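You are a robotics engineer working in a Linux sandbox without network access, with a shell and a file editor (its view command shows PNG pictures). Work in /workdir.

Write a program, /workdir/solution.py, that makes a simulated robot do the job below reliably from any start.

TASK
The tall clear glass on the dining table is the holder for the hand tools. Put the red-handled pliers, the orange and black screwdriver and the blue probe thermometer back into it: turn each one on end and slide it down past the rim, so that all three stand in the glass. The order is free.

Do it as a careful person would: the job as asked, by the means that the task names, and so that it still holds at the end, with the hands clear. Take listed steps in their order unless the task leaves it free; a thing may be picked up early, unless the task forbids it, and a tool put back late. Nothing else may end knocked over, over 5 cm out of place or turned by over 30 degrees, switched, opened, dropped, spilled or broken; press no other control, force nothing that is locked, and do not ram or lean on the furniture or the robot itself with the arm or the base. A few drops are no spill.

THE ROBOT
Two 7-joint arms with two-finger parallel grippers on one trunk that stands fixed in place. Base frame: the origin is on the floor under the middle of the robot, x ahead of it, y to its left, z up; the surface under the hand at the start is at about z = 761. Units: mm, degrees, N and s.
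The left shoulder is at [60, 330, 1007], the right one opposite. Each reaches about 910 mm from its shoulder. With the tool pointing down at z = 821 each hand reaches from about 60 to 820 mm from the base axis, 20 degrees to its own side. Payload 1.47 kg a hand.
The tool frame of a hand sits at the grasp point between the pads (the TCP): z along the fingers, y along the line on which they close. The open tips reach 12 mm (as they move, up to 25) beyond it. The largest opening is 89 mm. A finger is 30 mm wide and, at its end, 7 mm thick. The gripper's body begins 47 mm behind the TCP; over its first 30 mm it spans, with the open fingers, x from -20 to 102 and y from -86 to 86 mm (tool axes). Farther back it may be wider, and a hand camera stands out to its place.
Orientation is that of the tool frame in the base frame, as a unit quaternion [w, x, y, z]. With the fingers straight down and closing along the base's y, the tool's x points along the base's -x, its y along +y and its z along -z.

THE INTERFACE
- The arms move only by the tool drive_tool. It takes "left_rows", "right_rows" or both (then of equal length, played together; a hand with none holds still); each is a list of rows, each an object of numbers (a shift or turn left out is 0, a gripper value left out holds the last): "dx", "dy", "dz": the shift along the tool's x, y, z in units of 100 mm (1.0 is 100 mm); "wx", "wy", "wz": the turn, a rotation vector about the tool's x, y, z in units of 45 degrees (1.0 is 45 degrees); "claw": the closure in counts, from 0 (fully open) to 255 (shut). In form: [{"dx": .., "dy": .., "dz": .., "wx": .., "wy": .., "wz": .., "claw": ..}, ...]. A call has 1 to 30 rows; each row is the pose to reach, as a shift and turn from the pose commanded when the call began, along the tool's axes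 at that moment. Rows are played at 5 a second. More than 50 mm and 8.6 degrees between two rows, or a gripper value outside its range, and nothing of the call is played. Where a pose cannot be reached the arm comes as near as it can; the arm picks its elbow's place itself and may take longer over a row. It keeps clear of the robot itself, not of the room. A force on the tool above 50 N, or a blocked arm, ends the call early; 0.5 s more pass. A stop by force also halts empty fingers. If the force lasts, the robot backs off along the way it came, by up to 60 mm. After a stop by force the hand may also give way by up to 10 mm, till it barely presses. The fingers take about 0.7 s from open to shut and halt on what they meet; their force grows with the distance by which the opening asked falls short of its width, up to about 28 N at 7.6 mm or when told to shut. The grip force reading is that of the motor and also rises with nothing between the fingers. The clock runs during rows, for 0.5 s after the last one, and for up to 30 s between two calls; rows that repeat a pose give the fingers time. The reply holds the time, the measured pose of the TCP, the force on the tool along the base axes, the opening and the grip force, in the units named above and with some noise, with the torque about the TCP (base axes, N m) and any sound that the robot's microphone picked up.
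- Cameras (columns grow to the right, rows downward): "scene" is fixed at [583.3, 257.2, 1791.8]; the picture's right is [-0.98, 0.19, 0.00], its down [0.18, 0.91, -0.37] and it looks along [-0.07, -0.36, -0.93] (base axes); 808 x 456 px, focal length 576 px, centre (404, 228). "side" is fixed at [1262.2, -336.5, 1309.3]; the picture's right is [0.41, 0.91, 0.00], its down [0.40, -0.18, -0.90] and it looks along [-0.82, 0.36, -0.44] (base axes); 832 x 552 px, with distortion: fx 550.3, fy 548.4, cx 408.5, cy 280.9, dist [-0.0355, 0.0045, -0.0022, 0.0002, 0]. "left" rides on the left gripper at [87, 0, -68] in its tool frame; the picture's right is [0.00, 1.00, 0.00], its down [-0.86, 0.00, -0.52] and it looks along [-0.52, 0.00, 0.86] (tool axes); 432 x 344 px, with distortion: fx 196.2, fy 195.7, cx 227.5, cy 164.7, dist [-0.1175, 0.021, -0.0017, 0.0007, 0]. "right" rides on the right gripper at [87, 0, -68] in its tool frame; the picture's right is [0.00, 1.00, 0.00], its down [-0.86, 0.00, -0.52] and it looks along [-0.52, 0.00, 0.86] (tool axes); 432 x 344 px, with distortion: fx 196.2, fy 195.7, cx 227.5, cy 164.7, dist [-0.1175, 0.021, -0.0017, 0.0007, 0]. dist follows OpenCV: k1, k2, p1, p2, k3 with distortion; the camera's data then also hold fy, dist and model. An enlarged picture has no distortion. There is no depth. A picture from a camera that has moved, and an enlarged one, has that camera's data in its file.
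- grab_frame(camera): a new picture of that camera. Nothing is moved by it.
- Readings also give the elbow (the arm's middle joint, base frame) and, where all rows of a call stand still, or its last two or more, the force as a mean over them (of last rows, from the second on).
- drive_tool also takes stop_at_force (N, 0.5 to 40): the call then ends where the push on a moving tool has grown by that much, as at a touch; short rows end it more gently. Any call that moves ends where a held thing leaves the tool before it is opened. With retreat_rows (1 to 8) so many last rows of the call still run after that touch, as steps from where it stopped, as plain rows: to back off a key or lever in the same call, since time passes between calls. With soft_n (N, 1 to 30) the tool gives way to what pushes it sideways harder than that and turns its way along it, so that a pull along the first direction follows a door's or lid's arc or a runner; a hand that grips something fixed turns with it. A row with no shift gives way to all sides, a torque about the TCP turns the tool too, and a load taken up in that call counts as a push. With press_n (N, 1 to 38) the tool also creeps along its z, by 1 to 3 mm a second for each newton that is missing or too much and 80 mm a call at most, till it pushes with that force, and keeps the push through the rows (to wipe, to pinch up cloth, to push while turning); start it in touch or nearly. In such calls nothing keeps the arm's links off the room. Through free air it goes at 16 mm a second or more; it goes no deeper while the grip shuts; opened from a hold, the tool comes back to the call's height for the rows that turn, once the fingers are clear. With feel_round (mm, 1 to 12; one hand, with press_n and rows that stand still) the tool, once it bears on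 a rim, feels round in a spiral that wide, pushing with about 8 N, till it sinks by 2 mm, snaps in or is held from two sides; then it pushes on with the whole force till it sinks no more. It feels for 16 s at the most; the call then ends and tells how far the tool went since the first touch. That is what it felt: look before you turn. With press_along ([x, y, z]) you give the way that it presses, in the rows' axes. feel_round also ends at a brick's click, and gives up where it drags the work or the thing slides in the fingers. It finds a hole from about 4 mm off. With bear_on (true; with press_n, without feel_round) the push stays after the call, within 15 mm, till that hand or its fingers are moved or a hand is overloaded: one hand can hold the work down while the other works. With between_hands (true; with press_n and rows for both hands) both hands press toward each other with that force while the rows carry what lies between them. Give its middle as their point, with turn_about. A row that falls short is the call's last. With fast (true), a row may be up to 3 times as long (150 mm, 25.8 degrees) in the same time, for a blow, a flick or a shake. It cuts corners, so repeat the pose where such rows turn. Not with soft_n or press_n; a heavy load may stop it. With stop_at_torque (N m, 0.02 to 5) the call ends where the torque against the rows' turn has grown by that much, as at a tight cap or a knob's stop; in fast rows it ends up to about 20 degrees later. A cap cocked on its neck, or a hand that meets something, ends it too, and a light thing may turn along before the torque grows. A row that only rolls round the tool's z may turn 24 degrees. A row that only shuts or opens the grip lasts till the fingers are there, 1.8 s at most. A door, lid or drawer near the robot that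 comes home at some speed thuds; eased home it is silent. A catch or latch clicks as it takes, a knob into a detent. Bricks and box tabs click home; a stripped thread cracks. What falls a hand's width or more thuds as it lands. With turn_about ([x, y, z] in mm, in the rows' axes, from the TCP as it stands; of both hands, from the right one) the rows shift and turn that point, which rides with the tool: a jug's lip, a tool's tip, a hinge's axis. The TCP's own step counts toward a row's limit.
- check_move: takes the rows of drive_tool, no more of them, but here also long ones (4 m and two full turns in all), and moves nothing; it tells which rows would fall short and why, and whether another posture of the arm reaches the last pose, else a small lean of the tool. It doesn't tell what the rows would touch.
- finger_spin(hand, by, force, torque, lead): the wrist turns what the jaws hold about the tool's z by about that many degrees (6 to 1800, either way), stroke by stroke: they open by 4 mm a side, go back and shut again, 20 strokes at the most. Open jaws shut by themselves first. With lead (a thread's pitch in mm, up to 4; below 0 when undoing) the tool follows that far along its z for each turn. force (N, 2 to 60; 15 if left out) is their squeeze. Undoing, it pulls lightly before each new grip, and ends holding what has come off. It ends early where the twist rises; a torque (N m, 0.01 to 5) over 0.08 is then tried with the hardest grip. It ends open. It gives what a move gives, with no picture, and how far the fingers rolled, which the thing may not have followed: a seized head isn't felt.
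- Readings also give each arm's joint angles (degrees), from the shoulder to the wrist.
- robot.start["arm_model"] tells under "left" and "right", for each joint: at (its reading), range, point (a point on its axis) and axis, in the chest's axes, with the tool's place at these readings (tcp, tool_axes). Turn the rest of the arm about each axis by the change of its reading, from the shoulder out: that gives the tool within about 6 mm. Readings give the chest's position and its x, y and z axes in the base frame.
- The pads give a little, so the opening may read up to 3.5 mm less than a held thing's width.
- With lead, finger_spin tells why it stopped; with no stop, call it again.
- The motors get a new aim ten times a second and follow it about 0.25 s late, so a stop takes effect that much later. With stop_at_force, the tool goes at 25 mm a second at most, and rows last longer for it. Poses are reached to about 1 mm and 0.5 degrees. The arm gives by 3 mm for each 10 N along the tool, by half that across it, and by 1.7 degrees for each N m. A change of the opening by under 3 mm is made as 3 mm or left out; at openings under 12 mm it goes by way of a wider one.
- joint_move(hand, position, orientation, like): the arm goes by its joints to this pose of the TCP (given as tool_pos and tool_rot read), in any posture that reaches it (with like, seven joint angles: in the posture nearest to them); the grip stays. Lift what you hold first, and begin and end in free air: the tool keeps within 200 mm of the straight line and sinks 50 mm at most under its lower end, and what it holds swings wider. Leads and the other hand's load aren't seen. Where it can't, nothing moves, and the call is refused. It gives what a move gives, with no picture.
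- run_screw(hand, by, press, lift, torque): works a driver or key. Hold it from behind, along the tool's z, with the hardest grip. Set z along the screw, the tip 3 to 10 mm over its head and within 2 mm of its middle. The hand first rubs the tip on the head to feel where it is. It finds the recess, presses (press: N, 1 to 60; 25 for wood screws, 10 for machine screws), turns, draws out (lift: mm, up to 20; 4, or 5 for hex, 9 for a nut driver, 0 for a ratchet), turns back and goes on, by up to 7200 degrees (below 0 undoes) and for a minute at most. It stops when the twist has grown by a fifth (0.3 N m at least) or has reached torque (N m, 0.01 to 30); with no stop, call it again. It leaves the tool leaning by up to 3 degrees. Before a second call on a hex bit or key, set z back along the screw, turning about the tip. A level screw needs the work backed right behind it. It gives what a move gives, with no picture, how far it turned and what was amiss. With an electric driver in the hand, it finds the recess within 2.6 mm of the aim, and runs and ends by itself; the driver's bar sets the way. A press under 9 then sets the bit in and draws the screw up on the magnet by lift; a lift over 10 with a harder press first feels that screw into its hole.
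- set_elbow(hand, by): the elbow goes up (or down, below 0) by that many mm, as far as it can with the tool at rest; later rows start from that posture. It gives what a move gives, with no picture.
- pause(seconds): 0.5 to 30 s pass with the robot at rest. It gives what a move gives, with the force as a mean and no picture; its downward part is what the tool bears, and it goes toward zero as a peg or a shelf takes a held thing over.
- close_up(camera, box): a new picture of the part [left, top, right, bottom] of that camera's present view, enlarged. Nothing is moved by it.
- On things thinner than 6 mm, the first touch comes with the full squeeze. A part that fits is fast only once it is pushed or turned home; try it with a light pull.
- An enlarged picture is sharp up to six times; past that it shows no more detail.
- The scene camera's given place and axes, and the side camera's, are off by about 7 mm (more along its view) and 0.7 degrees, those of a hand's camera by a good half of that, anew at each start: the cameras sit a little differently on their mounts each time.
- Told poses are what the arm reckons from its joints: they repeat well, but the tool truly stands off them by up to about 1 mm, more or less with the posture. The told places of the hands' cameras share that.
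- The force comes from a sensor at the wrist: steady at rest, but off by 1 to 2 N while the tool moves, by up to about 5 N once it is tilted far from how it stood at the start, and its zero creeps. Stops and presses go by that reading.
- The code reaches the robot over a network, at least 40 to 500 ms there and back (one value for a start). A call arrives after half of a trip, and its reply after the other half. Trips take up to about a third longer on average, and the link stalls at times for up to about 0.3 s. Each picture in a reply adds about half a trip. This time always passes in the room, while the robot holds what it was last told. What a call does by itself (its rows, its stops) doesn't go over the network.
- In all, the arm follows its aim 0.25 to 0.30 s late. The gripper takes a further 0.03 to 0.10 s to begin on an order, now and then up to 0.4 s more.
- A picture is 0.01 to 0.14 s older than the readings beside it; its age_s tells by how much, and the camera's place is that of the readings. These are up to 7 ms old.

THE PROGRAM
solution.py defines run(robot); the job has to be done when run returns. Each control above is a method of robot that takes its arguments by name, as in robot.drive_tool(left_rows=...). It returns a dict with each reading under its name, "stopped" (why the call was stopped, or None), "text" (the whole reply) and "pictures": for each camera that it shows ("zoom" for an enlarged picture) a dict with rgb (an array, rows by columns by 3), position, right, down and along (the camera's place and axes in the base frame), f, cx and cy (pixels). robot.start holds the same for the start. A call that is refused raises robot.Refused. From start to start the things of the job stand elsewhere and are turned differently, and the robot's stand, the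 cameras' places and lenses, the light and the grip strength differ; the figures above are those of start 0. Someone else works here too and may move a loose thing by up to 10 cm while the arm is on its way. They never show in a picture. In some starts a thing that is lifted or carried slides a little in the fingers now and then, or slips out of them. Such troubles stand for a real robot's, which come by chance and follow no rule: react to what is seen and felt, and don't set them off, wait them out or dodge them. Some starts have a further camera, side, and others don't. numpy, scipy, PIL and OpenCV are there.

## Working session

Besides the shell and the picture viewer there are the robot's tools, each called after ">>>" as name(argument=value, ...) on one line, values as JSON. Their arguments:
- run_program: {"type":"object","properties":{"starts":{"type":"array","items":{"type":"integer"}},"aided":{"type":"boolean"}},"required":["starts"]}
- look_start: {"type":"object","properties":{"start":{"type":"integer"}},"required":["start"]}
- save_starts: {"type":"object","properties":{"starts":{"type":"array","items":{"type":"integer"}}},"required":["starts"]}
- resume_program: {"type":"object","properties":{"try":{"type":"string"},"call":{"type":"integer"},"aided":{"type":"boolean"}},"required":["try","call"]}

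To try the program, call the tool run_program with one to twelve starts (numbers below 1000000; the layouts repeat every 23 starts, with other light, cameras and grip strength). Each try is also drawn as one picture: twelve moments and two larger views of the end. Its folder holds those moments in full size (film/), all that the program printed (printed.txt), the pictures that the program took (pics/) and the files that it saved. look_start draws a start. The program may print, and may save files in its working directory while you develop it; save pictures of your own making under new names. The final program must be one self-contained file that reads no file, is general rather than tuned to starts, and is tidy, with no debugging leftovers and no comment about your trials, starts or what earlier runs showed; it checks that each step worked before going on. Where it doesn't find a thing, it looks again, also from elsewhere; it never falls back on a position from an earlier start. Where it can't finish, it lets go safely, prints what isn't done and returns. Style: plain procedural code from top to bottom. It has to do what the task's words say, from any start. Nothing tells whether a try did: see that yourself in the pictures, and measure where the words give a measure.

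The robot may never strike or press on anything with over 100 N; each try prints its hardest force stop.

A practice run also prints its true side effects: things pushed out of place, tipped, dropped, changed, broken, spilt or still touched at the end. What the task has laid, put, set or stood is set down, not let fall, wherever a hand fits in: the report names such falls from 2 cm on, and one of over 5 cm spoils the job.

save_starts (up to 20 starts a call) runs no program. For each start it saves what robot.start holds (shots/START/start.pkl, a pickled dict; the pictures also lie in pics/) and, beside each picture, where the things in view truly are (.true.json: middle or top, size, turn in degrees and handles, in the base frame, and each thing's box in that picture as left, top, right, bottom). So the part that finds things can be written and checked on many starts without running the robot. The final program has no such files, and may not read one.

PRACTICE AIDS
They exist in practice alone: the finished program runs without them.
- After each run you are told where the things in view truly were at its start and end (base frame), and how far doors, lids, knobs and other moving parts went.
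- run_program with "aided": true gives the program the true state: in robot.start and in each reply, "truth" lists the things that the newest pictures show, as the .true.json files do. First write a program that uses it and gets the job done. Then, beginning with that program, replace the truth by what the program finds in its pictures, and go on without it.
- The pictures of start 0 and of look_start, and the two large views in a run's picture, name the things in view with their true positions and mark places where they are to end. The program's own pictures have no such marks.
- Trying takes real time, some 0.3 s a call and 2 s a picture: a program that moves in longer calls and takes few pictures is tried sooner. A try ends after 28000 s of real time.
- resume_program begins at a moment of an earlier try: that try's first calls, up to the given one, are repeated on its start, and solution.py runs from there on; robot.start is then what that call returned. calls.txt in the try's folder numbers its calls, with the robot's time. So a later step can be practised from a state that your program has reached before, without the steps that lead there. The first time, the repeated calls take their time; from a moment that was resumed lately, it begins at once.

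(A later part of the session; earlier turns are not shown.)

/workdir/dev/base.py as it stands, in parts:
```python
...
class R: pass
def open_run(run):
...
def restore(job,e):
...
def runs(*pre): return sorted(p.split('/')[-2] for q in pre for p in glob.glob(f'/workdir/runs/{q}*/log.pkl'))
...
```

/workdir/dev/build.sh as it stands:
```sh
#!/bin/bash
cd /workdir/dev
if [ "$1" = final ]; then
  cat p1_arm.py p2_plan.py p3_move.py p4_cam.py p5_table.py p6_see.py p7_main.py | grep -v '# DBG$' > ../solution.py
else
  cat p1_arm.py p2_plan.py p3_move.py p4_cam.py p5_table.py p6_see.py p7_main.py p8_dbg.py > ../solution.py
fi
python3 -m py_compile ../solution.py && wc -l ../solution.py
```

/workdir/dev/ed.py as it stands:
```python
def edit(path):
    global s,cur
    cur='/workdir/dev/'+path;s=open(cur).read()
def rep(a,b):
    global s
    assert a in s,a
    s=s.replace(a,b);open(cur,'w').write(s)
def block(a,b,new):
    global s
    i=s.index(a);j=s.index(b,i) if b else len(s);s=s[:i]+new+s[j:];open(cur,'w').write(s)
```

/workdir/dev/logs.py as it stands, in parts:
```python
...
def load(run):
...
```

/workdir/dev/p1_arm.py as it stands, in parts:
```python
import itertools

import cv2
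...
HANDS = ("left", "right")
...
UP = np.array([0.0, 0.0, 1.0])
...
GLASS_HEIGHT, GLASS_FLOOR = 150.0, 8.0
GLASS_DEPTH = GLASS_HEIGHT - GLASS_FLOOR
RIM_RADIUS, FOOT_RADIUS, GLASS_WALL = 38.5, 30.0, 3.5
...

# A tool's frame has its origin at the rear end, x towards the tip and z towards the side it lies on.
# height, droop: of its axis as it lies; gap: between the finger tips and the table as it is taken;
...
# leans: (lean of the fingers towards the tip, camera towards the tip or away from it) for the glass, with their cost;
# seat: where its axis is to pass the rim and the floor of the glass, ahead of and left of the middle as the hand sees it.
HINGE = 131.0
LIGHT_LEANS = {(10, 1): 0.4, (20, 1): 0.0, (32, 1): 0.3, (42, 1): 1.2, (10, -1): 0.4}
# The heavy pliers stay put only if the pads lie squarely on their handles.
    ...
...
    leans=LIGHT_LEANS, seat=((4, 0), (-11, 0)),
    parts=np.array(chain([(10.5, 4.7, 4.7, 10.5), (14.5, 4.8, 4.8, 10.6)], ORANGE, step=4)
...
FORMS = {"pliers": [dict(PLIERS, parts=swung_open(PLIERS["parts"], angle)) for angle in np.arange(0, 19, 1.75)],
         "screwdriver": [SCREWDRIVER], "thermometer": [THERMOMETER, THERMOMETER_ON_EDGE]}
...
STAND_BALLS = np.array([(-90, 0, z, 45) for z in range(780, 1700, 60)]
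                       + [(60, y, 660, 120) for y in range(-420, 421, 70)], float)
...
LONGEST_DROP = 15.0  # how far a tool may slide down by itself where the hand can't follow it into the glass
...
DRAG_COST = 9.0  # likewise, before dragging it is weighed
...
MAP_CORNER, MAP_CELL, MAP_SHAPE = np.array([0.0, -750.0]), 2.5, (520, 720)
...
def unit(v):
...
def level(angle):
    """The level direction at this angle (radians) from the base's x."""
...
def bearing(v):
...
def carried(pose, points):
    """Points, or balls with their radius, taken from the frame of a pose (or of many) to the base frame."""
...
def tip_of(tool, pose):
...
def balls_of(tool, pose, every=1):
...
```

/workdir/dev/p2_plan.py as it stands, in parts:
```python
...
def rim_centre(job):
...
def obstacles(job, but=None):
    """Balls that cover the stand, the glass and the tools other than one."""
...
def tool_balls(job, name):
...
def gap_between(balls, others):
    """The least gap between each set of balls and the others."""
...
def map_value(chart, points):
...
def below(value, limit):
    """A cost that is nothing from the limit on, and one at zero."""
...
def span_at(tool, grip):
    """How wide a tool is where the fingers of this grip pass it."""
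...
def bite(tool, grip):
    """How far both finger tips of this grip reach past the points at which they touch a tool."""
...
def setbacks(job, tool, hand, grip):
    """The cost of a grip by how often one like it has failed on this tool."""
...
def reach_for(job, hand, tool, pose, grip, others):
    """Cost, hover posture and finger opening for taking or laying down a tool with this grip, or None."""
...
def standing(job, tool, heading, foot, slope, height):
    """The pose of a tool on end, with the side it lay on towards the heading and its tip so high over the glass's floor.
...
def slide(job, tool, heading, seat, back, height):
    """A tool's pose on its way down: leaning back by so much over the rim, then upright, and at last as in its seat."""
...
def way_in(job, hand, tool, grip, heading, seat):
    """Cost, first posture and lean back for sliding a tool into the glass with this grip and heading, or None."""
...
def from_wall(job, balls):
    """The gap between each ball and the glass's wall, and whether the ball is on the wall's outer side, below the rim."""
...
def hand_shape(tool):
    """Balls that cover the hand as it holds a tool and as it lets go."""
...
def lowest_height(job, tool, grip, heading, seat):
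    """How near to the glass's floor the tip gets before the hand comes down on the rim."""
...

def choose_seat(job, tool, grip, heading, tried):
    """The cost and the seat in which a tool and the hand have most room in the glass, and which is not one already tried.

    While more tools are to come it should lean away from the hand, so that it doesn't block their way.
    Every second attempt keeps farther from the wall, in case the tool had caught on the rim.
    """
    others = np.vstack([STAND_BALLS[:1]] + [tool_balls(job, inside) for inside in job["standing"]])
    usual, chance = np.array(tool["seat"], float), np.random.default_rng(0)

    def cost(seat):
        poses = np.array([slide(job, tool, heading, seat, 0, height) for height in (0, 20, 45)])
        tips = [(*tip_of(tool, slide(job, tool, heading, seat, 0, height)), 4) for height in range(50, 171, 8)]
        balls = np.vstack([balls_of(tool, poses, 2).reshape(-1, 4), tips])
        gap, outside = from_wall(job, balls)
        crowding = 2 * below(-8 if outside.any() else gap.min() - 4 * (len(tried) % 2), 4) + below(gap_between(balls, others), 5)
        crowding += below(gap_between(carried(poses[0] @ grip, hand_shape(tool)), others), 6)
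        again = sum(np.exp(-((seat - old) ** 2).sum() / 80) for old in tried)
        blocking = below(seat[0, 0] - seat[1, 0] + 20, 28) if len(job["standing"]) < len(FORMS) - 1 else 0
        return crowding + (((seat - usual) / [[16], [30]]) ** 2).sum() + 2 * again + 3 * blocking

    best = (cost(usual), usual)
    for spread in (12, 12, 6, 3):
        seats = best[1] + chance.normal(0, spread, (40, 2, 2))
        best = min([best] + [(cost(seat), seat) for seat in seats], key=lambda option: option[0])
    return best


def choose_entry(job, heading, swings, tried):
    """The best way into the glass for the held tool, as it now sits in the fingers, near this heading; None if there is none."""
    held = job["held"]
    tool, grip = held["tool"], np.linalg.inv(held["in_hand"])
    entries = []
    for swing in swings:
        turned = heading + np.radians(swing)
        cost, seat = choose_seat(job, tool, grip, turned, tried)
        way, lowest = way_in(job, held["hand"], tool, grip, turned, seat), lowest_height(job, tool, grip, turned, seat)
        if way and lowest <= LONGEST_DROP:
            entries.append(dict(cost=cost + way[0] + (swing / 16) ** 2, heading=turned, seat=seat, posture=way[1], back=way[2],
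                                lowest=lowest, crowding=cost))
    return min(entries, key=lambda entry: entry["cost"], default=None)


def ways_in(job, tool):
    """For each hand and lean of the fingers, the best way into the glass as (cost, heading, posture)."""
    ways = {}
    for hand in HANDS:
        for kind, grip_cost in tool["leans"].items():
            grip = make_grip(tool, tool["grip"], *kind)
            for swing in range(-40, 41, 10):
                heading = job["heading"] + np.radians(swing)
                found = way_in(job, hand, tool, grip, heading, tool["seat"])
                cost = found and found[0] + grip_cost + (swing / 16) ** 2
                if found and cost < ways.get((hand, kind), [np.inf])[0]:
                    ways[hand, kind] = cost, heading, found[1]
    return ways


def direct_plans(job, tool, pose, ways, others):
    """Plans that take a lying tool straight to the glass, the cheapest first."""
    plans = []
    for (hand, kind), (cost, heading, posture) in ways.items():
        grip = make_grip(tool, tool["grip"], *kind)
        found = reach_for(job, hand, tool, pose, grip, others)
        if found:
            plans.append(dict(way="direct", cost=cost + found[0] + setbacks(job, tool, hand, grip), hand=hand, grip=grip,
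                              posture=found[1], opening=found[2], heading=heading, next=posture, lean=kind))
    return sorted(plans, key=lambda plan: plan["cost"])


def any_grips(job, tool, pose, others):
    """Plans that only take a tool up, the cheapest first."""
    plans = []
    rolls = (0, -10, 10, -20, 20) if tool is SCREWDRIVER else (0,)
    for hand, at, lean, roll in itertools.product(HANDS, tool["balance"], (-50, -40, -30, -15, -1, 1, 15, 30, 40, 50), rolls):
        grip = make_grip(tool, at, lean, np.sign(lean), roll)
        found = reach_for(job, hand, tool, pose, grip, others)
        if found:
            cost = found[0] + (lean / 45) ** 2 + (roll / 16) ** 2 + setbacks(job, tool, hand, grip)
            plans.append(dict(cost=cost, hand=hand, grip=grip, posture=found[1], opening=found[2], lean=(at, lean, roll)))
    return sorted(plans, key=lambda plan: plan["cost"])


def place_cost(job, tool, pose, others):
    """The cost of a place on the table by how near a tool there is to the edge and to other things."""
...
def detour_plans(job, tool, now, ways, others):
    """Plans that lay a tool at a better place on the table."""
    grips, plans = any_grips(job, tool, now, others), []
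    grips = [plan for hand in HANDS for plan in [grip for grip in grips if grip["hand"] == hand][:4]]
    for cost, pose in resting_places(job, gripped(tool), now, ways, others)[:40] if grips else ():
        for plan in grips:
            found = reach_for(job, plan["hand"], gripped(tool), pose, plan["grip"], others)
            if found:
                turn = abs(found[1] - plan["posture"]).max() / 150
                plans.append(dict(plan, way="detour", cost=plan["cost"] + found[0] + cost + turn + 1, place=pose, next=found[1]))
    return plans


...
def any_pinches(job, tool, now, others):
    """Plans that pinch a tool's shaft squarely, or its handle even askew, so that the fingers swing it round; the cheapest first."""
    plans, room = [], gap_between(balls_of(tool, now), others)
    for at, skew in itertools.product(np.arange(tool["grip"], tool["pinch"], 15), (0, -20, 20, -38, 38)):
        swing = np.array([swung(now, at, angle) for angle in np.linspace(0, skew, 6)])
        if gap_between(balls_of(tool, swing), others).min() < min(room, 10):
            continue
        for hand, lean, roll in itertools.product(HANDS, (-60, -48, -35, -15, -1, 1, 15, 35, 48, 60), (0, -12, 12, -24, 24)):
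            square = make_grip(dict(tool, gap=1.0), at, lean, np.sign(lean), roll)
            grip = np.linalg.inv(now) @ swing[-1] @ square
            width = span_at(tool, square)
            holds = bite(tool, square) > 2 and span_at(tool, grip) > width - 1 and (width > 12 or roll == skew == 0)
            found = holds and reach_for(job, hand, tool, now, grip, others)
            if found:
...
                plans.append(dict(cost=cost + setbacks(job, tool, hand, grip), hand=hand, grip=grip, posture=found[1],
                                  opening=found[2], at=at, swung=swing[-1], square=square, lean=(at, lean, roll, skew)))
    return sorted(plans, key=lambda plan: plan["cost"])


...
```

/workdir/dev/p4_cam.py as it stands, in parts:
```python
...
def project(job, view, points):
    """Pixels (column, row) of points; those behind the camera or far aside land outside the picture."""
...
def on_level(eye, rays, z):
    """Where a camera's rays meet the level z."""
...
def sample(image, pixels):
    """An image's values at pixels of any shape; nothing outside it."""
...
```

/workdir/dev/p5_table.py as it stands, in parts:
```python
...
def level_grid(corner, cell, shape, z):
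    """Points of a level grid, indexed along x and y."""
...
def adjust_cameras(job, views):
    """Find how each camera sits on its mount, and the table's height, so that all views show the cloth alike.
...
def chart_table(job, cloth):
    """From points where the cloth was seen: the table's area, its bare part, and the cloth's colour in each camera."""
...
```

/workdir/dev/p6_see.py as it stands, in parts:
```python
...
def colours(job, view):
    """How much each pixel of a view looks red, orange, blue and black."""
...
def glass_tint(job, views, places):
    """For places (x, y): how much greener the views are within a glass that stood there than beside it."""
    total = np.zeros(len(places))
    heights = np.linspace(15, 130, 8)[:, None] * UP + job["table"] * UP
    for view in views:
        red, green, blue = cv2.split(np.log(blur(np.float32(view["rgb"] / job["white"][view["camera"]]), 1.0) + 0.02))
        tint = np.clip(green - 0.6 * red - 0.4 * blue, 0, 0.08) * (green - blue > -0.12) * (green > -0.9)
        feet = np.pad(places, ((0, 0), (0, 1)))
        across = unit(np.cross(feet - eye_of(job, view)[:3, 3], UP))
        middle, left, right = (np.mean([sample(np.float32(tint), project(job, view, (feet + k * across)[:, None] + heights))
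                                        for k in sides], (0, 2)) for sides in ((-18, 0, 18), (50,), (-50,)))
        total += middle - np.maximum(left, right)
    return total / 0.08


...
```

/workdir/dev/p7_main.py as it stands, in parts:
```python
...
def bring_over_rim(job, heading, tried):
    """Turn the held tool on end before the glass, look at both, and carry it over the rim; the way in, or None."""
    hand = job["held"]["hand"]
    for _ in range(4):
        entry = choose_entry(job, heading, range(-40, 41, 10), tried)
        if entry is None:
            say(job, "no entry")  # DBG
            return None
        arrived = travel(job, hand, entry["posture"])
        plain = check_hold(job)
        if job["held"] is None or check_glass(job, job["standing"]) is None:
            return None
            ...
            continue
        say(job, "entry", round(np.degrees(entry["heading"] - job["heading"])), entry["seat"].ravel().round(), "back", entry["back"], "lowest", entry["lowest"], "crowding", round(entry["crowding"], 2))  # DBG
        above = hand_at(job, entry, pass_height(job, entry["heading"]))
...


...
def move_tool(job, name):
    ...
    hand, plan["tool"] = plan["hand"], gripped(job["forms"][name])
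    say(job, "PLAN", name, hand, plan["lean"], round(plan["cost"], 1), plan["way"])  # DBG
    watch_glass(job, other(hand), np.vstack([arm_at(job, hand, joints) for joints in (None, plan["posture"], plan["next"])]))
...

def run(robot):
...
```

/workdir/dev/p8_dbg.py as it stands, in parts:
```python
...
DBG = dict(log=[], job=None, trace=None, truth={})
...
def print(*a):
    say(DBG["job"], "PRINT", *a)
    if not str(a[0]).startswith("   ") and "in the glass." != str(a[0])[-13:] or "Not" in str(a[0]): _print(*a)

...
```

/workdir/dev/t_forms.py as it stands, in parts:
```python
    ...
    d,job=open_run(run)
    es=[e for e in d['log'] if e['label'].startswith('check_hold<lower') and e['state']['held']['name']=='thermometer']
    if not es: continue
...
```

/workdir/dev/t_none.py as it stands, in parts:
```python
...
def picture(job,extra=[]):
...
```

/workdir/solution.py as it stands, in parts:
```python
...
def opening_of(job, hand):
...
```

```bash
cd /workdir/dev; cat > /tmp/t.py <<'E'
exec(open('/workdir/dev/base.py').read())
d,job=open_run('017_start145');L=d['log']
def parts(job,tool,grip,heading,seat):
    others=np.vstack([tool_balls(job,n) for n in job['standing']])
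    poses=np.array([slide(job,tool,heading,seat,0,h) for h in (0,20,45,70,90)])
    tips=[(*tip_of(tool,slide(job,tool,heading,seat,0,h)),4) for h in range(50,171,8)]
    balls=np.vstack([balls_of(tool,poses,2).reshape(-1,4),tips]);gap,out=from_wall(job,balls)
    return -8 if out.any() else gap.min(),gap_between(balls,others),gap_between(carried(poses[0]@grip,hand_shape(tool)),others)
for i in (142,181,230,327):
    restore(job,L[i]);tool=job['held']['tool'];grip=np.linalg.inv(job['held']['in_hand']);H=job['heading']
    ac=np.stack([level(H),level(H+np.pi/2)])
    for n in job['standing']:
        p=job['tools'][n];t=tip_of(job['forms'][n],p);r=t+(p[:3,3]-t)*142/(p[2,3]-t[2])
        print(i,n,'rim',(ac@(r-rim_centre(job))).round(),'foot',(ac@(t-rim_centre(job))).round(),'spread',round(np.degrees(bearing(p[:3,1])-H)),L[i]['state']['form_numbers'][n])
    rng=np.random.default_rng(0)
    for sw in range(-60,61,20):
        h=H+np.radians(sw);f=lambda s:min(parts(job,tool,grip,h,s))
        S=rng.uniform(-24,24,(150,2,2));v=[f(s) for s in S];best=max(zip(v,range(150)));b=S[best[1]];bv=best[0]
        for sp in (6,3,1.5):
            for s in b+rng.normal(0,sp,(30,2,2)):
                if f(s)>bv: b,bv=s,f(s)
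        w=way_in(job,'right',tool,grip,h,b)
        print('   ',sw,b.ravel().round(),np.round(parts(job,tool,grip,h,b),1),w and round(w[0],1))
E
OMP_NUM_THREADS=1 python3 /tmp/t.py
```

```text
142 pliers rim [13.  9.] foot [11.  4.] spread 125 1
142 screwdriver rim [-7. -9.] foot [-16.   6.] spread 4 0
    -60 [-10.  16.   7.  25.] [-1.4 -0.8  2.4] None
    -40 [-5. 21. 14. 19.] [-3.1 -2.7 -2.7] None
    -20 [-21.  10. -18.  20.] [-3.2 -3.2 -1.2] 1.5
    0 [16. -7. 19. 19.] [-0.9 -3.3 -0.2] 1.3
    20 [ 11. -12.  11. -24.] [-0.9 -3.9 -3.6] 0.5
    40 [23. -5. 20. -1.] [-1.2 -1.5 -1.3] 1.2
    60 [ 18.  -7.  17. -20.] [-0.7 -1.2 -1.2] 3.7
181 pliers rim [10.  5.] foot [13. 15.] spread 107 2
181 screwdriver rim [ -9. -15.] foot [-9. 26.] spread 19 0
    -60 [ -1.  18. -12.   5.] [1.2 0.5 0.9] None
    -40 [-25.  -1.  -7.  11.] [-0.2 -0.5  4.6] None
    -20 [-21.   8. -18.  18.] [-2.3 -2.   1.2] 1.2
    0 [-14.  17.   2.  16.] [-2.9 -3.2 -3. ] 1.0
    20 [ 21.  -4. -10.  15.] [ 1.7 -1.5 -1.3] 0.4
    40 [17. -5.  7. 11.] [4.5 0.3 0.7] 0.9
    60 [12.  5.  7. 25.] [ 0.1 -0.8  0.1] 1.3
230 pliers rim [7. 6.] foot [10.  8.] spread 111 1
230 screwdriver rim [ -7. -18.] foot [-12.  23.] spread 22 0
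    -60 [  6.  20. -17. -18.] [-1.3 -1.3  6.6] None
    -40 [-25.  -4.   3.   2.] [-1.1 -2.6  6.1] None
    -20 [ 5. 17. 18. 13.] [-0.4  0.7  0.1] None
    0 [-17.  11.  -7.  19.] [-0.9 -2.2  0.1] 0.8
    20 [-11.  18.   2.   5.] [-1.9 -2.1 -1.2] 0.8
    40 [22. -6. -4. 19.] [-0.5 -1.  -0.1] 0.7
    60 [ 13. -11.  -3.  19.] [ 2.6 -0.7 -0.6] None
327 pliers rim [8. 3.] foot [1. 7.] spread 118 3
327 screwdriver rim [ -4. -18.] foot [-18.   3.] spread 107 0
    -60 [-10.  11.  -1.  21.] [ 3.   2.7 11.2] None
    -40 [-2. 15. 11. 19.] [1.9 1.9 2.5] None
    -20 [-23.  -1. -21.   9.] [1.1 1.1 2.3] 1.0
    0 [-22.   7. -13.   8.] [-1.4 -1.6  5. ] 0.8
    20 [-16.  15. -10.   2.] [-2.3 -2.6 -2.9] 0.5
    40 [20. -9. -8. 10.] [-0.4 -0.2 -0.5] 0.7
    60 [ 14.  -8. -11.  19.] [ 3.8 -1.4 -1.6] None
```

```bash
cd /workdir/dev; cat > t_gerr.py <<'E'
exec(open('/workdir/dev/base.py').read())
import json,re
def truth(n):
    for f in sorted(glob.glob(f'/workdir/shots/{n%23}/**/*.true.json',recursive=True)):
        t=json.load(open(f));t=t if isinstance(t,list) else t.get('things',t)
        for x in t:
            if x['name']=='pint glass': return np.array(x['centre'][:2])
rows=[]
for f in sorted(sum([glob.glob(f'/workdir/runs/{p}*/trace.txt') for p in sys.argv[1:]],[])):
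    n=int(f.split('start')[1].split('/')[0]);T=truth(n);s=open(f).read()
    g=[np.array(m.split(),float) for m in re.findall(r'glass \[[^\]]*\] \[([^\]]*\.[^\]]*)\]',s)]
    tb=float(re.search(r'table ([\d.]+)',s).group(1))
    if T is None or len(g)<4: continue
    r=unit(T);R=np.array([r,[-r[1],r[0]]])
    rows.append((round(np.linalg.norm(T)),n,R@(g[0]-T),R@(g[3]-T),tb))
for r in sorted(rows,key=lambda r:r[0]): print(r[0],r[1],r[2].round(1),r[3].round(1),r[4])
E
python3 t_gerr.py 016 017
```

```text
541 126 [ 0.8 -1.4] [ 0.9 -0.8] 760.4
582 115 [-0.5 -1.5] [-1.  -0.8] 761.6
667 118 [-1.8  1.2] [-1.8  0.3] 761.3
692 117 [-0.7 -0.5] [-1.6  0.1] 762.1
704 123 [-0.   0.1] [ 0.2 -0.1] 761.5
740 116 [ 1.  -1.6] [ 1.  -0.6] 760.9
740 128 [ 0.7 -2.7] [ 0.2 -2.6] 759.9
746 130 [-0.7 -1.6] [-0.6 -1.4] 761.4
754 136 [ 2.1 -0.4] [1.4 0. ] 761.3
756 129 [-0.1 -2.2] [ 0.3 -1.8] 761.4
765 127 [ 0.3 -2. ] [ 0.7 -3.3] 760.3
783 120 [-0.9 -1.1] [-0.2 -1.9] 761.2
788 124 [ 1.  -1.4] [ 1.4 -0.4] 761.0
795 135 [ 2.2 -2.3] [ 1.6 -2.2] 760.2
796 134 [-0.6 -0.6] [ 0.3 -1. ] 761.8
799 121 [-1.   1.1] [-0.7  1.4] 761.4
818 119 [-1.3 -1.1] [-1.1 -0.8] 760.9
823 137 [-0.9  0.2] [-0.8  1. ] 760.9
879 133 [-0.6  0.6] [-0.6  0.8] 762.2
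900 131 [-2.  2.] [-1.1  2.7] 760.2
939 125 [2.  0.3] [2.5 1.8] 761.0
945 132 [ 1.1 -2.5] [ 0.8 -3.2] 761.1
946 122 [-4.2 -1.5] [-3.3 -1.7] 761.1
946 145 [-3.9  0. ] [-3.2 -0.1] 761.7
```

```bash
cd /workdir/dev; cat > /tmp/e.py <<'E'
exec(open('/workdir/dev/ed.py').read())
edit('p1_arm.py')
rep("seat=((4, 0), (-11, 0))","seat=((8, 0), (-16, 0))")
edit('p2_plan.py')
block('def choose_seat','def ways_in','''def choose_seat(job, tool, grip, heading, tried):
    """The cost and the seat in which a tool and the hand have most room in the glass, and which is not one already tried.

    While more tools are to come it should lean away from the hand, so that it doesn't block their way.
    Each attempt strays farther from the usual seat, and every second one keeps off the wall, in case the tool caught on the rim.
    """
    others = np.vstack([STAND_BALLS[:1]] + [tool_balls(job, inside) for inside in job["standing"]])
    usual, chance = np.array(tool["seat"], float), np.random.default_rng(0)
    more_to_come = len(job["standing"]) < len(FORMS) - 1

    def cost(seat):
        poses = np.array([slide(job, tool, heading, seat, 0, height) for height in (0, 20, 45, 75)])
        tips = [(*tip_of(tool, slide(job, tool, heading, seat, 0, height)), 4) for height in range(90, 171, 8)]
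        balls = np.vstack([balls_of(tool, poses, 2).reshape(-1, 4), tips])
        gap, outside = from_wall(job, balls)
        crowding = 2 * below(-8 if outside.any() else gap.min() - 4 * (len(tried) % 2), 4) + below(gap_between(balls, others), 5)
        crowding += below(gap_between(carried(poses[0] @ grip, hand_shape(tool)), others), 6)
        again = sum(np.exp(-((seat - old) ** 2).sum() / 80) for old in tried)
        blocking = more_to_come * (below(seat[0, 0] - seat[1, 0] + 20, 28) + below(seat[0, 0] + 20, 28))
        return crowding + (((seat - usual) / [[16], [30]]) ** 2).sum() / (1 + len(tried)) + 2 * again + 3 * blocking

    seats = [usual, *chance.uniform(-22, 22, (60, 2, 2))]
    for spread in (12, 12, 6, 3, 0):
        best = min(seats, key=cost)
        seats = [best, *(best + chance.normal(0, spread, (40, 2, 2)))]
    return cost(best), best


def choose_entry(job, heading, swings, tried):
    """The best way into the glass for the held tool, as it now sits in the fingers, near this heading; None if there is none."""
    held = job["held"]
    tool, grip = held["tool"], np.linalg.inv(held["in_hand"])
    entries = []
    for swing in swings:
        turned = heading + np.radians(swing)
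        cost, seat = choose_seat(job, tool, grip, turned, tried)
        way, lowest = way_in(job, held["hand"], tool, grip, turned, seat), lowest_height(job, tool, grip, turned, seat)
        if way and lowest <= LONGEST_DROP:
            entries.append(dict(cost=cost + way[0] + (swing / 16) ** 2 / (1 + len(tried)), heading=turned, seat=seat,
                                posture=way[1], back=way[2], lowest=lowest, crowding=cost))
    return min(entries, key=lambda entry: entry["cost"], default=None)


''')
E
python3 /tmp/e.py; cat > t_seat.py <<'E'
exec(open('/workdir/dev/base.py').read())
from multiprocessing import Pool
def one(run):
    d,job=open_run(run);L=d['log'];out=[];seen=set()
    for i,e in enumerate(L):
        h=e['state']['held']
        if h and e['label'].startswith('check_hold<lower') and h['tool']['name'] not in seen:
            seen.add(h['tool']['name']);restore(job,e);t0=time.time()
            en=choose_entry(job,job['heading'],range(-40,41,10),[])
            out.append(en and f"{round(np.degrees(en['heading']-job['heading']))} {np.int32(en['seat'].ravel().round())} {en['crowding']:.1f}")
    return run[2:].replace('_start',' '),out[1:],round(time.time()-t0)
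for r in Pool(2).map(one,runs(*sys.argv[1:])): print(*r)
E
OMP_NUM_THREADS=1 python3 t_seat.py 016_start12[25] 017_start1[24] 017_start131 011_start7 011_start15 011_start16 012_start2 012_start9; cat > /tmp/t.py <<'E'
exec(open('/workdir/dev/base.py').read())
d,job=open_run('017_start145');L=d['log']
for i in (142,181,230):
    restore(job,L[i]);tried=[]
    for k in range(4):
        en=choose_entry(job,job['heading'],range(-40,41,10),tried);tried.append(en['seat'])
        print(i,round(np.degrees(en['heading']-job['heading'])),en['seat'].ravel().round(),round(en['crowding'],1))
E
OMP_NUM_THREADS=1 python3 /tmp/t.py
```

```text
1 15 ['0 [ -7   2 -15  -1] 2.4', '0 [-19   0 -18  10] 0.0'] 3
1 16 [None, '-10 [-19  -4 -18  10] 0.2'] 3
1 7 ['0 [ 13   2 -19   0] 2.0', '0 [-19   0 -18  10] 0.0'] 3
2 2 ['0 [ 11   0 -23   5] 0.5', '0 [-21  -1 -14   4] 1.9'] 3
2 20 ['0 [ 13   6 -22  -4] 1.1', '0 [-19  -1 -20   7] 0.0'] 3
2 21 ['0 [ 12   3 -22  -5] 1.0', '0 [-19   1 -13   7] 1.1'] 3
2 9 ['-10 [ 7 17  7  5] 4.9', '0 [-14  -6 -23   1] 0.6'] 3
6 122 ['0 [ 11   1 -23   3] 1.0', '0 [-23  -1 -15  12] 1.3'] 3
6 125 ['0 [  8   0 -18   1] 2.6', '0 [-18  -4 -17  15] 0.1'] 3
7 127 ['0 [  7   4 -22  -4] 0.8', '0 [-19  -1 -20   7] 0.3'] 3
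7 128 ['0 [-3 -3 -8  8] 1.2', '-10 [-21  -1 -17  10] 2.2'] 3
7 129 ['10 [ 15   1 -24  -5] 1.6', '0 [-18  -5 -15   3] 0.2'] 3
7 131 ['10 [17  3  9  1] 2.1', '0 [-19  -1 -20   7] 0.5'] 3
7 145 ['0 [  0  -4 -16   9] 2.0', '-10 [-26   0 -17   4] 6.6'] 3
142 -10 [-26.  -0. -17.   4.] 6.6
142 20 [12. -7.  4. 10.] 7.7
142 -20 [-24.  -2. -22.  13.] 5.5
142 30 [ 8. -8.  8. -1.] 7.2
181 -20 [-19.   8.  -9.  10.] 5.2
181 30 [13. -6. -6. 18.] 6.4
181 20 [ 21.  -1. -20.  15.] 5.6
181 40 [ 8. -6.  2. 13.] 5.3
230 -20 [-21.   1. -23.   0.] 2.5
230 -20 [-19.   0. -16.   9.] 5.5
230 -20 [-21.   5.  -4.   8.] 2.9
230 -10 [-9. 10.  8.  6.] 5.6
```

```bash
cd /workdir/dev; cat > /tmp/e.py <<'E'
exec(open('/workdir/dev/ed.py').read())
edit('p2_plan.py')
rep(', lowest=lowest, crowding=cost))','))')
rep(', next=posture, lean=kind))',', next=posture))')
rep(', opening=found[2], lean=(at, lean, roll)))',', opening=found[2]))')
rep(', square=square, lean=(at, lean, roll, skew)))',', square=square))')
edit('p7_main.py')
rep(', "back", entry["back"], "lowest", entry["lowest"], "crowding", round(entry["crowding"], 2))',', "back", entry["back"], "crowding", round(entry["cost"], 2))')
rep('hand, plan["lean"], round','hand, np.int32(plan["grip"][:3, 3]), np.int32(np.degrees(np.arcsin(plan["grip"][:2, 2]))), int(np.sign(plan["grip"][0, 0])), round')
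E
python3 /tmp/e.py; ./build.sh final; python3 -m pyflakes ../solution.py 2>&1 | head; python3 - <<'E'
import re,ast
s=open('/workdir/solution.py').read()
t=ast.parse(s)
names=[n.name for n in t.body if isinstance(n,ast.FunctionDef)]+[x.id for n in t.body if isinstance(n,ast.Assign) for x in ast.walk(n.targets[0]) if isinstance(x,ast.Name)]
print('unused',[n for n in names if len(re.findall(r'\b'+n+r'\b',s))<2])
for f in t.body:
    if isinstance(f,ast.FunctionDef):
        used={x.id for x in ast.walk(f) if isinstance(x,ast.Name) and isinstance(x.ctx,ast.Load)}
        st={x.id for x in ast.walk(f) if isinstance(x,ast.Name) and isinstance(x.ctx,ast.Store)}|{a.arg for a in f.args.args}
        if st-used-{'_'}: print(f.name,st-used-{'_'})
L=s.split('\n');print([sum(len(l)>k for l in L) for k in (120,125,130,135,140)])
E
awk 'length>120 && !/# DBG$/{print FILENAME":"FNR": "$0}' p[1-7]_*.py | wc -c
```

```text
1774 ../solution.py
python3.13: No module named pyflakes
unused []
[80, 42, 12, 0, 0]
11396
```

```bash
cd /workdir/dev; cp -r /workdir/dev /workdir/dev_bak4; cat > wrap.py <<'E'
import glob,ast,re
LIM=120
def breaks(line):
    st=[];q=None;out=[];i=0
    while i<len(line):
        c=line[i]
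        if q:
            if c==q: q=None
        elif c in '"\'': q=c
        elif c in '([{': st.append(i)
        elif c in ')]}':
            if st: st.pop()
            else: return out
        elif st and c==' ':
            r=line[i+1:]
            pr=0 if r.startswith('for ') else 0.2 if r.startswith('if ') and ' for ' in line[st[-1]:i] else 1 if line[i-1]==',' else 2 if r.startswith(('+ ','or ','and ')) else None
            if pr is not None: out.append((len(st),pr,i,st[-1]+1))
        i+=1
    return out
for f in sorted(glob.glob('p[1-7]_*.py')):
    src=open(f).read();out=[]
    for n,l in enumerate(src.split('\n')):
        if len(l)>LIM and not l.endswith('# DBG'):
            text=l.strip().startswith(('"""','#')) or re.match(r'\s*[A-Z][a-z]+ [a-z]',l)
            c=[] if text else [b for b in breaks(l) if b[2]<=LIM and b[3]+len(l)-b[2]-1<=LIM and b[3]<62 and b[0]==1 and len(l)-b[2]>12]
            if c:
                b=min(c,key=lambda b:(b[0],b[1],-b[2] if b[1] else b[2]))
                out+=[l[:b[2]],' '*b[3]+l[b[2]+1:]];continue
            print(f"{f[:2]}|{l}")
        out.append(l)
    new='\n'.join(out);assert ast.dump(ast.parse(new))==ast.dump(ast.parse(src));open(f,'w').write(new)
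E
python3 wrap.py
```

```text
p1|# grip: where along it to hold it for the glass; balance: where to hold it to lay it elsewhere; pinch: up to where, to drag it;
p1|# seat: where its axis is to pass the rim and the floor of the glass, ahead of and left of the middle as the hand sees it.
p1|    name="pliers", length=174.0, width=55.0, height=8.0, droop=-1.2, gap=1.0, grip=20.0, balance=(70.0, 92.0), pinch=90.0,
p1|    name="screwdriver", length=204.0, width=33.0, height=14.5, droop=3.3, gap=4.0, grip=30.0, balance=(50.0, 35.0), pinch=170.0,
p1|    name="thermometer", length=215.0, width=32.0, height=8.0, droop=0.0, gap=1.0, grip=34.0, balance=(55.0,), pinch=190.0,
p1|# Places from which the hands look at the table: how far round from the robot's side (degrees), how far off, and the camera's rolls.
p1|    found = [np.stack([np.arctan2(k * upper[:, 1, 2], k * upper[:, 0, 2]), k * np.arccos(np.clip(upper[:, 2, 2], -1, 1)),
p2|    """The pose of a tool on end, with the side it lay on towards the heading and its tip so high over the glass's floor.
p2|    """The gap between each ball and the glass's wall, and whether the ball is on the wall's outer side, below the rim."""
p2|    """The cost and the seat in which a tool and the hand have most room in the glass, and which is not one already tried.
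p2|    Each attempt strays farther from the usual seat, and every second one keeps off the wall, in case the tool caught on the rim.
p2|    """The best way into the glass for the held tool, as it now sits in the fingers, near this heading; None if there is none."""
p2|            plans.append(dict(way="direct", cost=cost + found[0] + setbacks(job, tool, hand, grip), hand=hand, grip=grip,
p2|    """Free places on the table near a tool's pose, from which it goes easily to the glass, as (cost, pose), the cheapest first."""
p2|                plans.append(dict(plan, way="detour", cost=plan["cost"] + found[0] + cost + turn + 1, place=pose, next=found[1]))
p2|    """Plans that pinch a tool's shaft squarely, or its handle even askew, so that the fingers swing it round; the cheapest first."""
p2|                cost = found[0] + (lean / 50) ** 2 + (roll / 16) ** 2 + (skew / 30) ** 2 + 4 * below(bite(tool, square), 9)
p2|            goals.append((place_cost(job, tool, place, others)[0] + below(900 - far, 250) * 4 + (turn / 40) ** 2, place))
p2|                plans.append(dict(plan, way="drag", cost=plan["cost"] + cost + found[0] + DRAG_COST, place=place, next=found[1]))
p2|    """How to take a tool: straight to the glass or, if that is awkward, first to a better place on the table; or None."""
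p4|                focal=np.array([picture["f"], picture.get("fy", picture["f"])]), centre=np.array([picture["cx"], picture["cy"]]),
p4|    """New views from these cameras; if balls are given, enlarged to them, and only from the cameras that have them in sight."""
p4|    """Take a free hand to where its camera sees the target from about this direction and distance; True if it got there."""
p5|            bend = np.array([[np.gradient(s, axis=k, edge_order=2)[1, 1] for k in (0, 1)] for s in slope]) * [[2, 1], [1, 2]]
p5|    """For each pair of views from different places that share bits of the cloth, the views' numbers and their rays to these bits."""
p5|        return np.concatenate([[on_level(eyes[number], rays, job["table"]) for number, rays in pair] for pair in pairs], 1)
p6|    """Points on the coloured outline of a tool's balls as seen from an eye, with their outward directions and colours."""
p6|    leeway tells how far the guess may be off: shifts (mm) and turns (degrees) in the tool's axes, about a pivot on its axis.
p6|    """How plainly the views show a steel shaft at a tool's front end and, on the thermometer, the button at its rear."""
p6|    """Look for a tool on the table, near where it was last seen or else anywhere, and note it; True if it shows plainly."""
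p6|        poses.append(standing(job, forms[0], job["heading"] + chance.normal(0, 0.7), foot, (at_rim - foot) / GLASS_DEPTH, 0))
p6|        middle, left, right = (np.mean([sample(np.float32(tint), project(job, view, (feet + k * across)[:, None] + heights))
p6|    """The direction of the edges at each pixel, as the cosine and sine of twice its angle, fading where they are faint."""
p6|    """For shifts (x, y) from a place: how well the rim and the sides of a glass that stood there follow a view's edges."""
p6|        points.append(foot + np.linspace(FOOT_RADIUS * outward, RIM_RADIUS * outward + GLASS_HEIGHT * UP, 22)[2:-2] - 0.7 * outward)
p6|    """Look for the glass within a radius of a guess and note its place; True if it shows plainly, at a new place in two views."""
p7|    """Views of the table from the free hands at these stations and from the scene camera; with no stations, from where they are."""
p7|    """Look closely where the glass may be, by its edges round its last place or by its tint in these views; the views that show it."""
p7|    """Look at the glass and at how these tools stand in it; the names of those seen there, or None if the glass isn't seen."""
p7|    """Make sure of where the glass and each tool are, looking from more and more places as long as a tool is missing."""
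p7|    """Look how the held tool sits in the fingers, with these balls in sight too; the views, or none unless it shows plainly."""
p7|        if span_at(tool, grip) > opening_of(job, hand) - 3 or not reach_for(job, hand, tool, pose, grip, obstacles(job, name)):
p7|    """Pinch a tool, slide it over the table to the planned place and leave it there; True if it came along all the way."""
p7|    """Where a tool can't be laid down as planned: lower it as it is over the nearest free spot until it touches, and open."""
p7|    """Plan the next move with a lying tool and make it, noting a grip that fails; False if there is no way to take the tool."""
p7|        print(f"The {name}: in the glass." if name in job["standing"] else f"Not done: the {name} is not seen to stand in the glass.")
```

```bash
cd /workdir/dev; cat > /tmp/e.py <<'E'
exec(open('/workdir/dev/ed.py').read())
edit('p1_arm.py')
rep('import itertools\n','''"""Stand the pliers, the screwdriver and the probe thermometer in the tall glass on the dining table.

The pattern of the tablecloth ties the cameras together and gives the table's height and extent. Tools are found by
fitting their coloured outlines, the glass by its rim and sides. Each tool is taken by its handle, turned on end,
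measured in the fingers and slid down into the glass under a light force stop. A tool that lies awkwardly is first
laid or dragged to a better place. After every move the robot looks again at where all things are.

Lengths are in mm, poses are 4 x 4 matrices in the base frame, and solid things are sets of balls (x, y, z, radius).
"""
import itertools
''')
block("# A tool's frame has",'HINGE = 131','''# A tool's frame has its origin at the rear end, x towards the tip and z towards the side it lies on.
#   height, droop: of its axis as it lies
#   gap: between the finger tips and the table as it is taken
#   grip, balance, pinch: where along it to hold it for the glass, to lay it elsewhere, and at most to drag it
#   leans: (lean of the fingers towards the tip, camera on the tip's side or not) for the glass, with their cost
#   seat: where its axis is to pass the glass's rim and floor, ahead of and left of the middle as the hand sees it
''')
rep('gap=1.0, grip=20.0, balance=(70.0, 92.0), pinch=90.0,\n    leans','gap=1.0,\n    grip=20.0, balance=(70.0, 92.0), pinch=90.0, leans')
rep('gap=4.0, grip=30.0, balance=(50.0, 35.0), pinch=170.0,\n    leans','gap=4.0,\n    grip=30.0, balance=(50.0, 35.0), pinch=170.0, leans')
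rep('gap=1.0, grip=34.0, balance=(55.0,), pinch=190.0,\n    leans','gap=1.0,\n    grip=34.0, balance=(55.0,), pinch=190.0, leans')
rep("# Places from which the hands look at the table: how far round from the robot's side (degrees), how far off, and the camera's rolls.","# Where the hands look at the table from: degrees round from the robot's side, distance, and the camera's rolls.")
rep('''upper[:, 0, 2]), k * np.arccos(np.clip(upper[:, 2, 2], -1, 1)),
''','''upper[:, 0, 2]),
                       k * np.arccos(np.clip(upper[:, 2, 2], -1, 1)),
''')
edit('p2_plan.py')
rep("The pose of a tool on end, with the side it lay on towards the heading and its tip so high over the glass's floor.","The pose of a tool on end, the side it lay on towards the heading and its tip so high over the glass's floor.")
rep("The gap between each ball and the glass's wall, and whether the ball is on the wall's outer side, below the rim.","The gap between each ball and the glass's wall, and whether the ball is outside the wall, below the rim.")
rep("The cost and the seat in which a tool and the hand have most room in the glass, and which is not one already tried.","The cost and the seat, other than those tried, in which a tool and the hand have most room in the glass.")
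rep("Each attempt strays farther from the usual seat, and every second one keeps off the wall, in case the tool caught on the rim.","Each attempt strays farther from the usual seat, and every second one keeps well off the rim.")
rep("The best way into the glass for the held tool, as it now sits in the fingers, near this heading; None if there is none.","The best way into the glass for the held tool, as it now sits in the fingers, near this heading; or None.")
rep('''setbacks(job, tool, hand, grip), hand=hand, grip=grip,
                              posture=found[1], opening=found[2], heading''','''setbacks(job, tool, hand, grip), hand=hand,
                              grip=grip, posture=found[1], opening=found[2], heading''')
rep("Free places on the table near a tool's pose, from which it goes easily to the glass, as (cost, pose), the cheapest first.","Free places near a tool from which it goes easily to the glass, as (cost, pose), the cheapest first.")
rep('''                turn = abs(found[1] - plan["posture"]).max() / 150
                plans.append(dict(plan, way="detour", cost=plan["cost"] + found[0] + cost + turn + 1, place=pose, next=found[1]))''','''                total = plan["cost"] + found[0] + cost + abs(found[1] - plan["posture"]).max() / 150 + 1
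                plans.append(dict(plan, way="detour", cost=total, place=pose, next=found[1]))''')
rep("Plans that pinch a tool's shaft squarely, or its handle even askew, so that the fingers swing it round; the cheapest first.","Plans that pinch a tool's shaft squarely, or its handle even askew, swinging it round; the cheapest first.")
rep('''(skew / 30) ** 2 + 4 * below(bite(tool, square), 9)
''','''(skew / 30) ** 2
                cost += 4 * below(bite(tool, square), 9) + setbacks(job, tool, hand, grip)
''')
rep('plans.append(dict(cost=cost + setbacks(job, tool, hand, grip), hand=hand, grip=grip, posture=found[1],\n                                  opening=found[2], at=at,','plans.append(dict(cost=cost, hand=hand, grip=grip, posture=found[1], opening=found[2],\n                                  at=at,')
rep('''            goals.append((place_cost(job, tool, place, others)[0] + below(900 - far, 250) * 4 + (turn / 40) ** 2, place))''','''            cost = place_cost(job, tool, place, others)[0] + 4 * below(900 - far, 250) + (turn / 40) ** 2
            goals.append((cost, place))''')
rep('''                plans.append(dict(plan, way="drag", cost=plan["cost"] + cost + found[0] + DRAG_COST, place=place, next=found[1]))''','''                total = plan["cost"] + found[0] + cost + DRAG_COST
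                plans.append(dict(plan, way="drag", cost=total, place=place, next=found[1]))''')
rep("How to take a tool: straight to the glass or, if that is awkward, first to a better place on the table; or None.","How to take a tool: straight to the glass or, if that is awkward, first to a better place; or None.")
edit('p4_cam.py')
rep('''picture["f"])]), centre=np.array([picture["cx"], picture["cy"]]),
''','''picture["f"])]),
                centre=np.array([picture["cx"], picture["cy"]]),
''')
rep("New views from these cameras; if balls are given, enlarged to them, and only from the cameras that have them in sight.","New views from these cameras; if balls are given, enlarged to them and only from cameras that see them.")
rep("Take a free hand to where its camera sees the target from about this direction and distance; True if it got there.","Take a free hand to where it sees the target from about this direction and distance; True if it got there.")
edit('p5_table.py')
rep(''' for s in slope]) * [[2, 1], [1, 2]]
''',''' for s in slope])
            bend *= [[2, 1], [1, 2]]
''')
rep("For each pair of views from different places that share bits of the cloth, the views' numbers and their rays to these bits.","For each pair of views from different places that share bits of the cloth: their numbers and rays to them.")
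rep('''        return np.concatenate([[on_level(eyes[number], rays, job["table"]) for number, rays in pair] for pair in pairs], 1)''','''        hits = [[on_level(eyes[number], rays, job["table"]) for number, rays in pair] for pair in pairs]
        return np.concatenate(hits, 1)''')
edit('p6_see.py')
rep("Points on the coloured outline of a tool's balls as seen from an eye, with their outward directions and colours.","Points on a tool's coloured outline as seen from an eye, with their outward directions and colours.")
rep("leeway tells how far the guess may be off: shifts (mm) and turns (degrees) in the tool's axes, about a pivot on its axis.","leeway tells how far the guess may be off: shifts and turns (degrees) in the tool's axes, about a pivot along it.")
rep("How plainly the views show a steel shaft at a tool's front end and, on the thermometer, the button at its rear.","How plainly the views show a steel shaft at a tool's front and, on the thermometer, the button at its rear.")
rep("Look for a tool on the table, near where it was last seen or else anywhere, and note it; True if it shows plainly.","Look for a tool on the table, near its last place or else anywhere, and note it; True if it shows plainly.")
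rep('''        poses.append(standing(job, forms[0], job["heading"] + chance.normal(0, 0.7), foot, (at_rim - foot) / GLASS_DEPTH, 0))''','''        heading = job["heading"] + chance.normal(0, 0.7)
        poses.append(standing(job, forms[0], heading, foot, (at_rim - foot) / GLASS_DEPTH, 0))''')
block('        middle, left, right = (np.mean([sample(np.float32(tint)','        total +=','''        stripes = [project(job, view, (feet + k * across)[:, None] + heights) for k in (50, -50, -18, 0, 18)]
        left, right, *within = sample(np.float32(tint), np.array(stripes)).mean(-1)
''')
rep("total += middle - np.maximum","total += np.mean(within, 0) - np.maximum")
rep("The direction of the edges at each pixel, as the cosine and sine of twice its angle, fading where they are faint.","The edges' direction at each pixel, as cosine and sine of twice its angle, fading where they are faint.")
rep("For shifts (x, y) from a place: how well the rim and the sides of a glass that stood there follow a view's edges.","For shifts (x, y) from a place: how well the rim and sides of a glass there follow a view's edges.")
rep('''        points.append(foot + np.linspace(FOOT_RADIUS * outward, RIM_RADIUS * outward + GLASS_HEIGHT * UP, 22)[2:-2] - 0.7 * outward)''','''        wall = np.linspace(FOOT_RADIUS * outward, RIM_RADIUS * outward + GLASS_HEIGHT * UP, 22)[2:-2]
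        points.append(foot + wall - 0.7 * outward)''')
rep("Look for the glass within a radius of a guess and note its place; True if it shows plainly, at a new place in two views.","Look for the glass near a guess and note its place; True if it shows plainly (in two views, if it moved).")
edit('p7_main.py')
rep("Views of the table from the free hands at these stations and from the scene camera; with no stations, from where they are.","Views of the table from the scene camera and from the hands: at these stations, or else where they are.")
rep("Look closely where the glass may be, by its edges round its last place or by its tint in these views; the views that show it.","Look closely round the glass's last place and where these views show its tint; the views that show it.")
rep("Look at the glass and at how these tools stand in it; the names of those seen there, or None if the glass isn't seen.","Look how these tools stand in the glass; the names of those seen there, or None if the glass isn't seen.")
rep("Make sure of where the glass and each tool are, looking from more and more places as long as a tool is missing.","Make sure of where the glass and each tool are, looking from more and more places while a tool is missing.")
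rep("Look how the held tool sits in the fingers, with these balls in sight too; the views, or none unless it shows plainly.","Look how the held tool sits in the fingers, with these balls in sight too; the views if it shows plainly.")
rep('''        if span_at(tool, grip) > opening_of(job, hand) - 3 or not reach_for(job, hand, tool, pose, grip, obstacles(job, name)):
            return False''','''        if span_at(tool, grip) > opening_of(job, hand) - 3:
            return False
        if not reach_for(job, hand, tool, pose, grip, obstacles(job, name)):
            return False''')
rep("Pinch a tool, slide it over the table to the planned place and leave it there; True if it came along all the way.","Pinch a tool, slide it over the table to the planned place and leave it there; True if it got there.")
rep("Where a tool can't be laid down as planned: lower it as it is over the nearest free spot until it touches, and open.","If a tool can't be laid flat: lower it as it is over the nearest free spot until it touches, and open.")
rep("Plan the next move with a lying tool and make it, noting a grip that fails; False if there is no way to take the tool.","Plan the next move with a lying tool and make it, noting a grip that fails; False if it can't be taken.")
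rep('''        print(f"The {name}: in the glass." if name in job["standing"] else f"Not done: the {name} is not seen to stand in the glass.")''','''        print(f"In the glass: the {name}." if name in job["standing"] else f"Not done: the {name} not in the glass.")''')
rep('f"Not done: the {name} not in the glass."','f"Not done: putting in the {name}."')
edit('p8_dbg.py')
rep('''and "in the glass." != str(a[0])[-13:] or''','''and not str(a[0]).startswith("In the glass") or''')
E
python3 /tmp/e.py; python3 wrap.py; ./build.sh final; awk 'length>120' ../solution.py | wc -l; diff <(cat ../dev_bak4/p[1-7]_*.py) <(cat p[1-7]_*.py) | grep '^>' | grep -A1 -v '"""' | awk 'length<75' | head -30; cat > /tmp/t.py <<'E'
exec(open('/workdir/dev/base.py').read())
for run in ('017_start145','017_start130','016_start115'):
    d,job=open_run(run);L=d['log'];views=list(job['first'].values())+[e['view'] for e in L[:5]]
    cloth=adjust_cameras(job,views[:3]);cloth=adjust_cameras(job,views);chart_table(job,cloth)
    places = level_grid(MAP_CORNER, 3 * MAP_CELL, tuple(np.array(MAP_SHAPE) // 3), 0).reshape(-1, 3)[:, :2]
    places = places[map_value(job["area"], places) > -40]
    t0=time.time();t=glass_tint(job,[v for v in views if v['camera'] in HANDS],places);print(places[t.argmax()],L[9]['state']['glass'],job['table'],time.time()-t0)
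E
python3 /tmp/t.py; ./build.sh
```

```text
1829 ../solution.py
0
> 
> 
> """
>     halves = (parts[:, 0] - HINGE
> #   height, droop: of its axis as it lies
> #   gap: between the finger tips and the table as it is taken
>                    + chain([(8, 0, 0, 8), (92, 0, 0, 8)], BLUE,
>             (45, 700, ALL_ROLLS))
>                        k * np.arccos(np.clip(upper[:, 2, 2], -1, 1)),
>     return shifted(pose @ grip,
>                      for name, side, old in job["failed"])
--
>                              4) + below(gap_between(balls, others), 5)
>     edge, free, room = map_value(job["area"],
>                                                          (-25, 0, 25)):
>             goals.append((cost, place))
>                 total = plan["cost"] + found[0] + cost + DRAG_COST
>                 centre=np.array([picture["cx"], picture["cy"]]),
>     pixels = project(job, whole,
>         reply = call(job, "grab_frame",
>             cost = reach[0] + 3 * below(gap_between(balls, others),
>             bend *= [[2, 1], [1, 2]]
>         eyes = [eye_of(job, view) @ step(0.5 * shift, 0.06 * turn)
>         return np.concatenate(hits, 1)
>     points = balls[which,
>                for view in views)
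>             rear, left, right = colour_at(job, view,
>                                            for off in (2, 20)]
>             guesses += [(0, 20, best),
>                         for radius in (24, 26))
[ 915.  -202.5] [ 919.1 -205.9] 761.7181138724908 0.18039727210998535
[555. 510.] [546.4 506.2] 761.2604499310177 0.20313119888305664
[585.   37.5] [580.1  37.1] 761.4927266343785 0.20287847518920898
1923 ../solution.py
```

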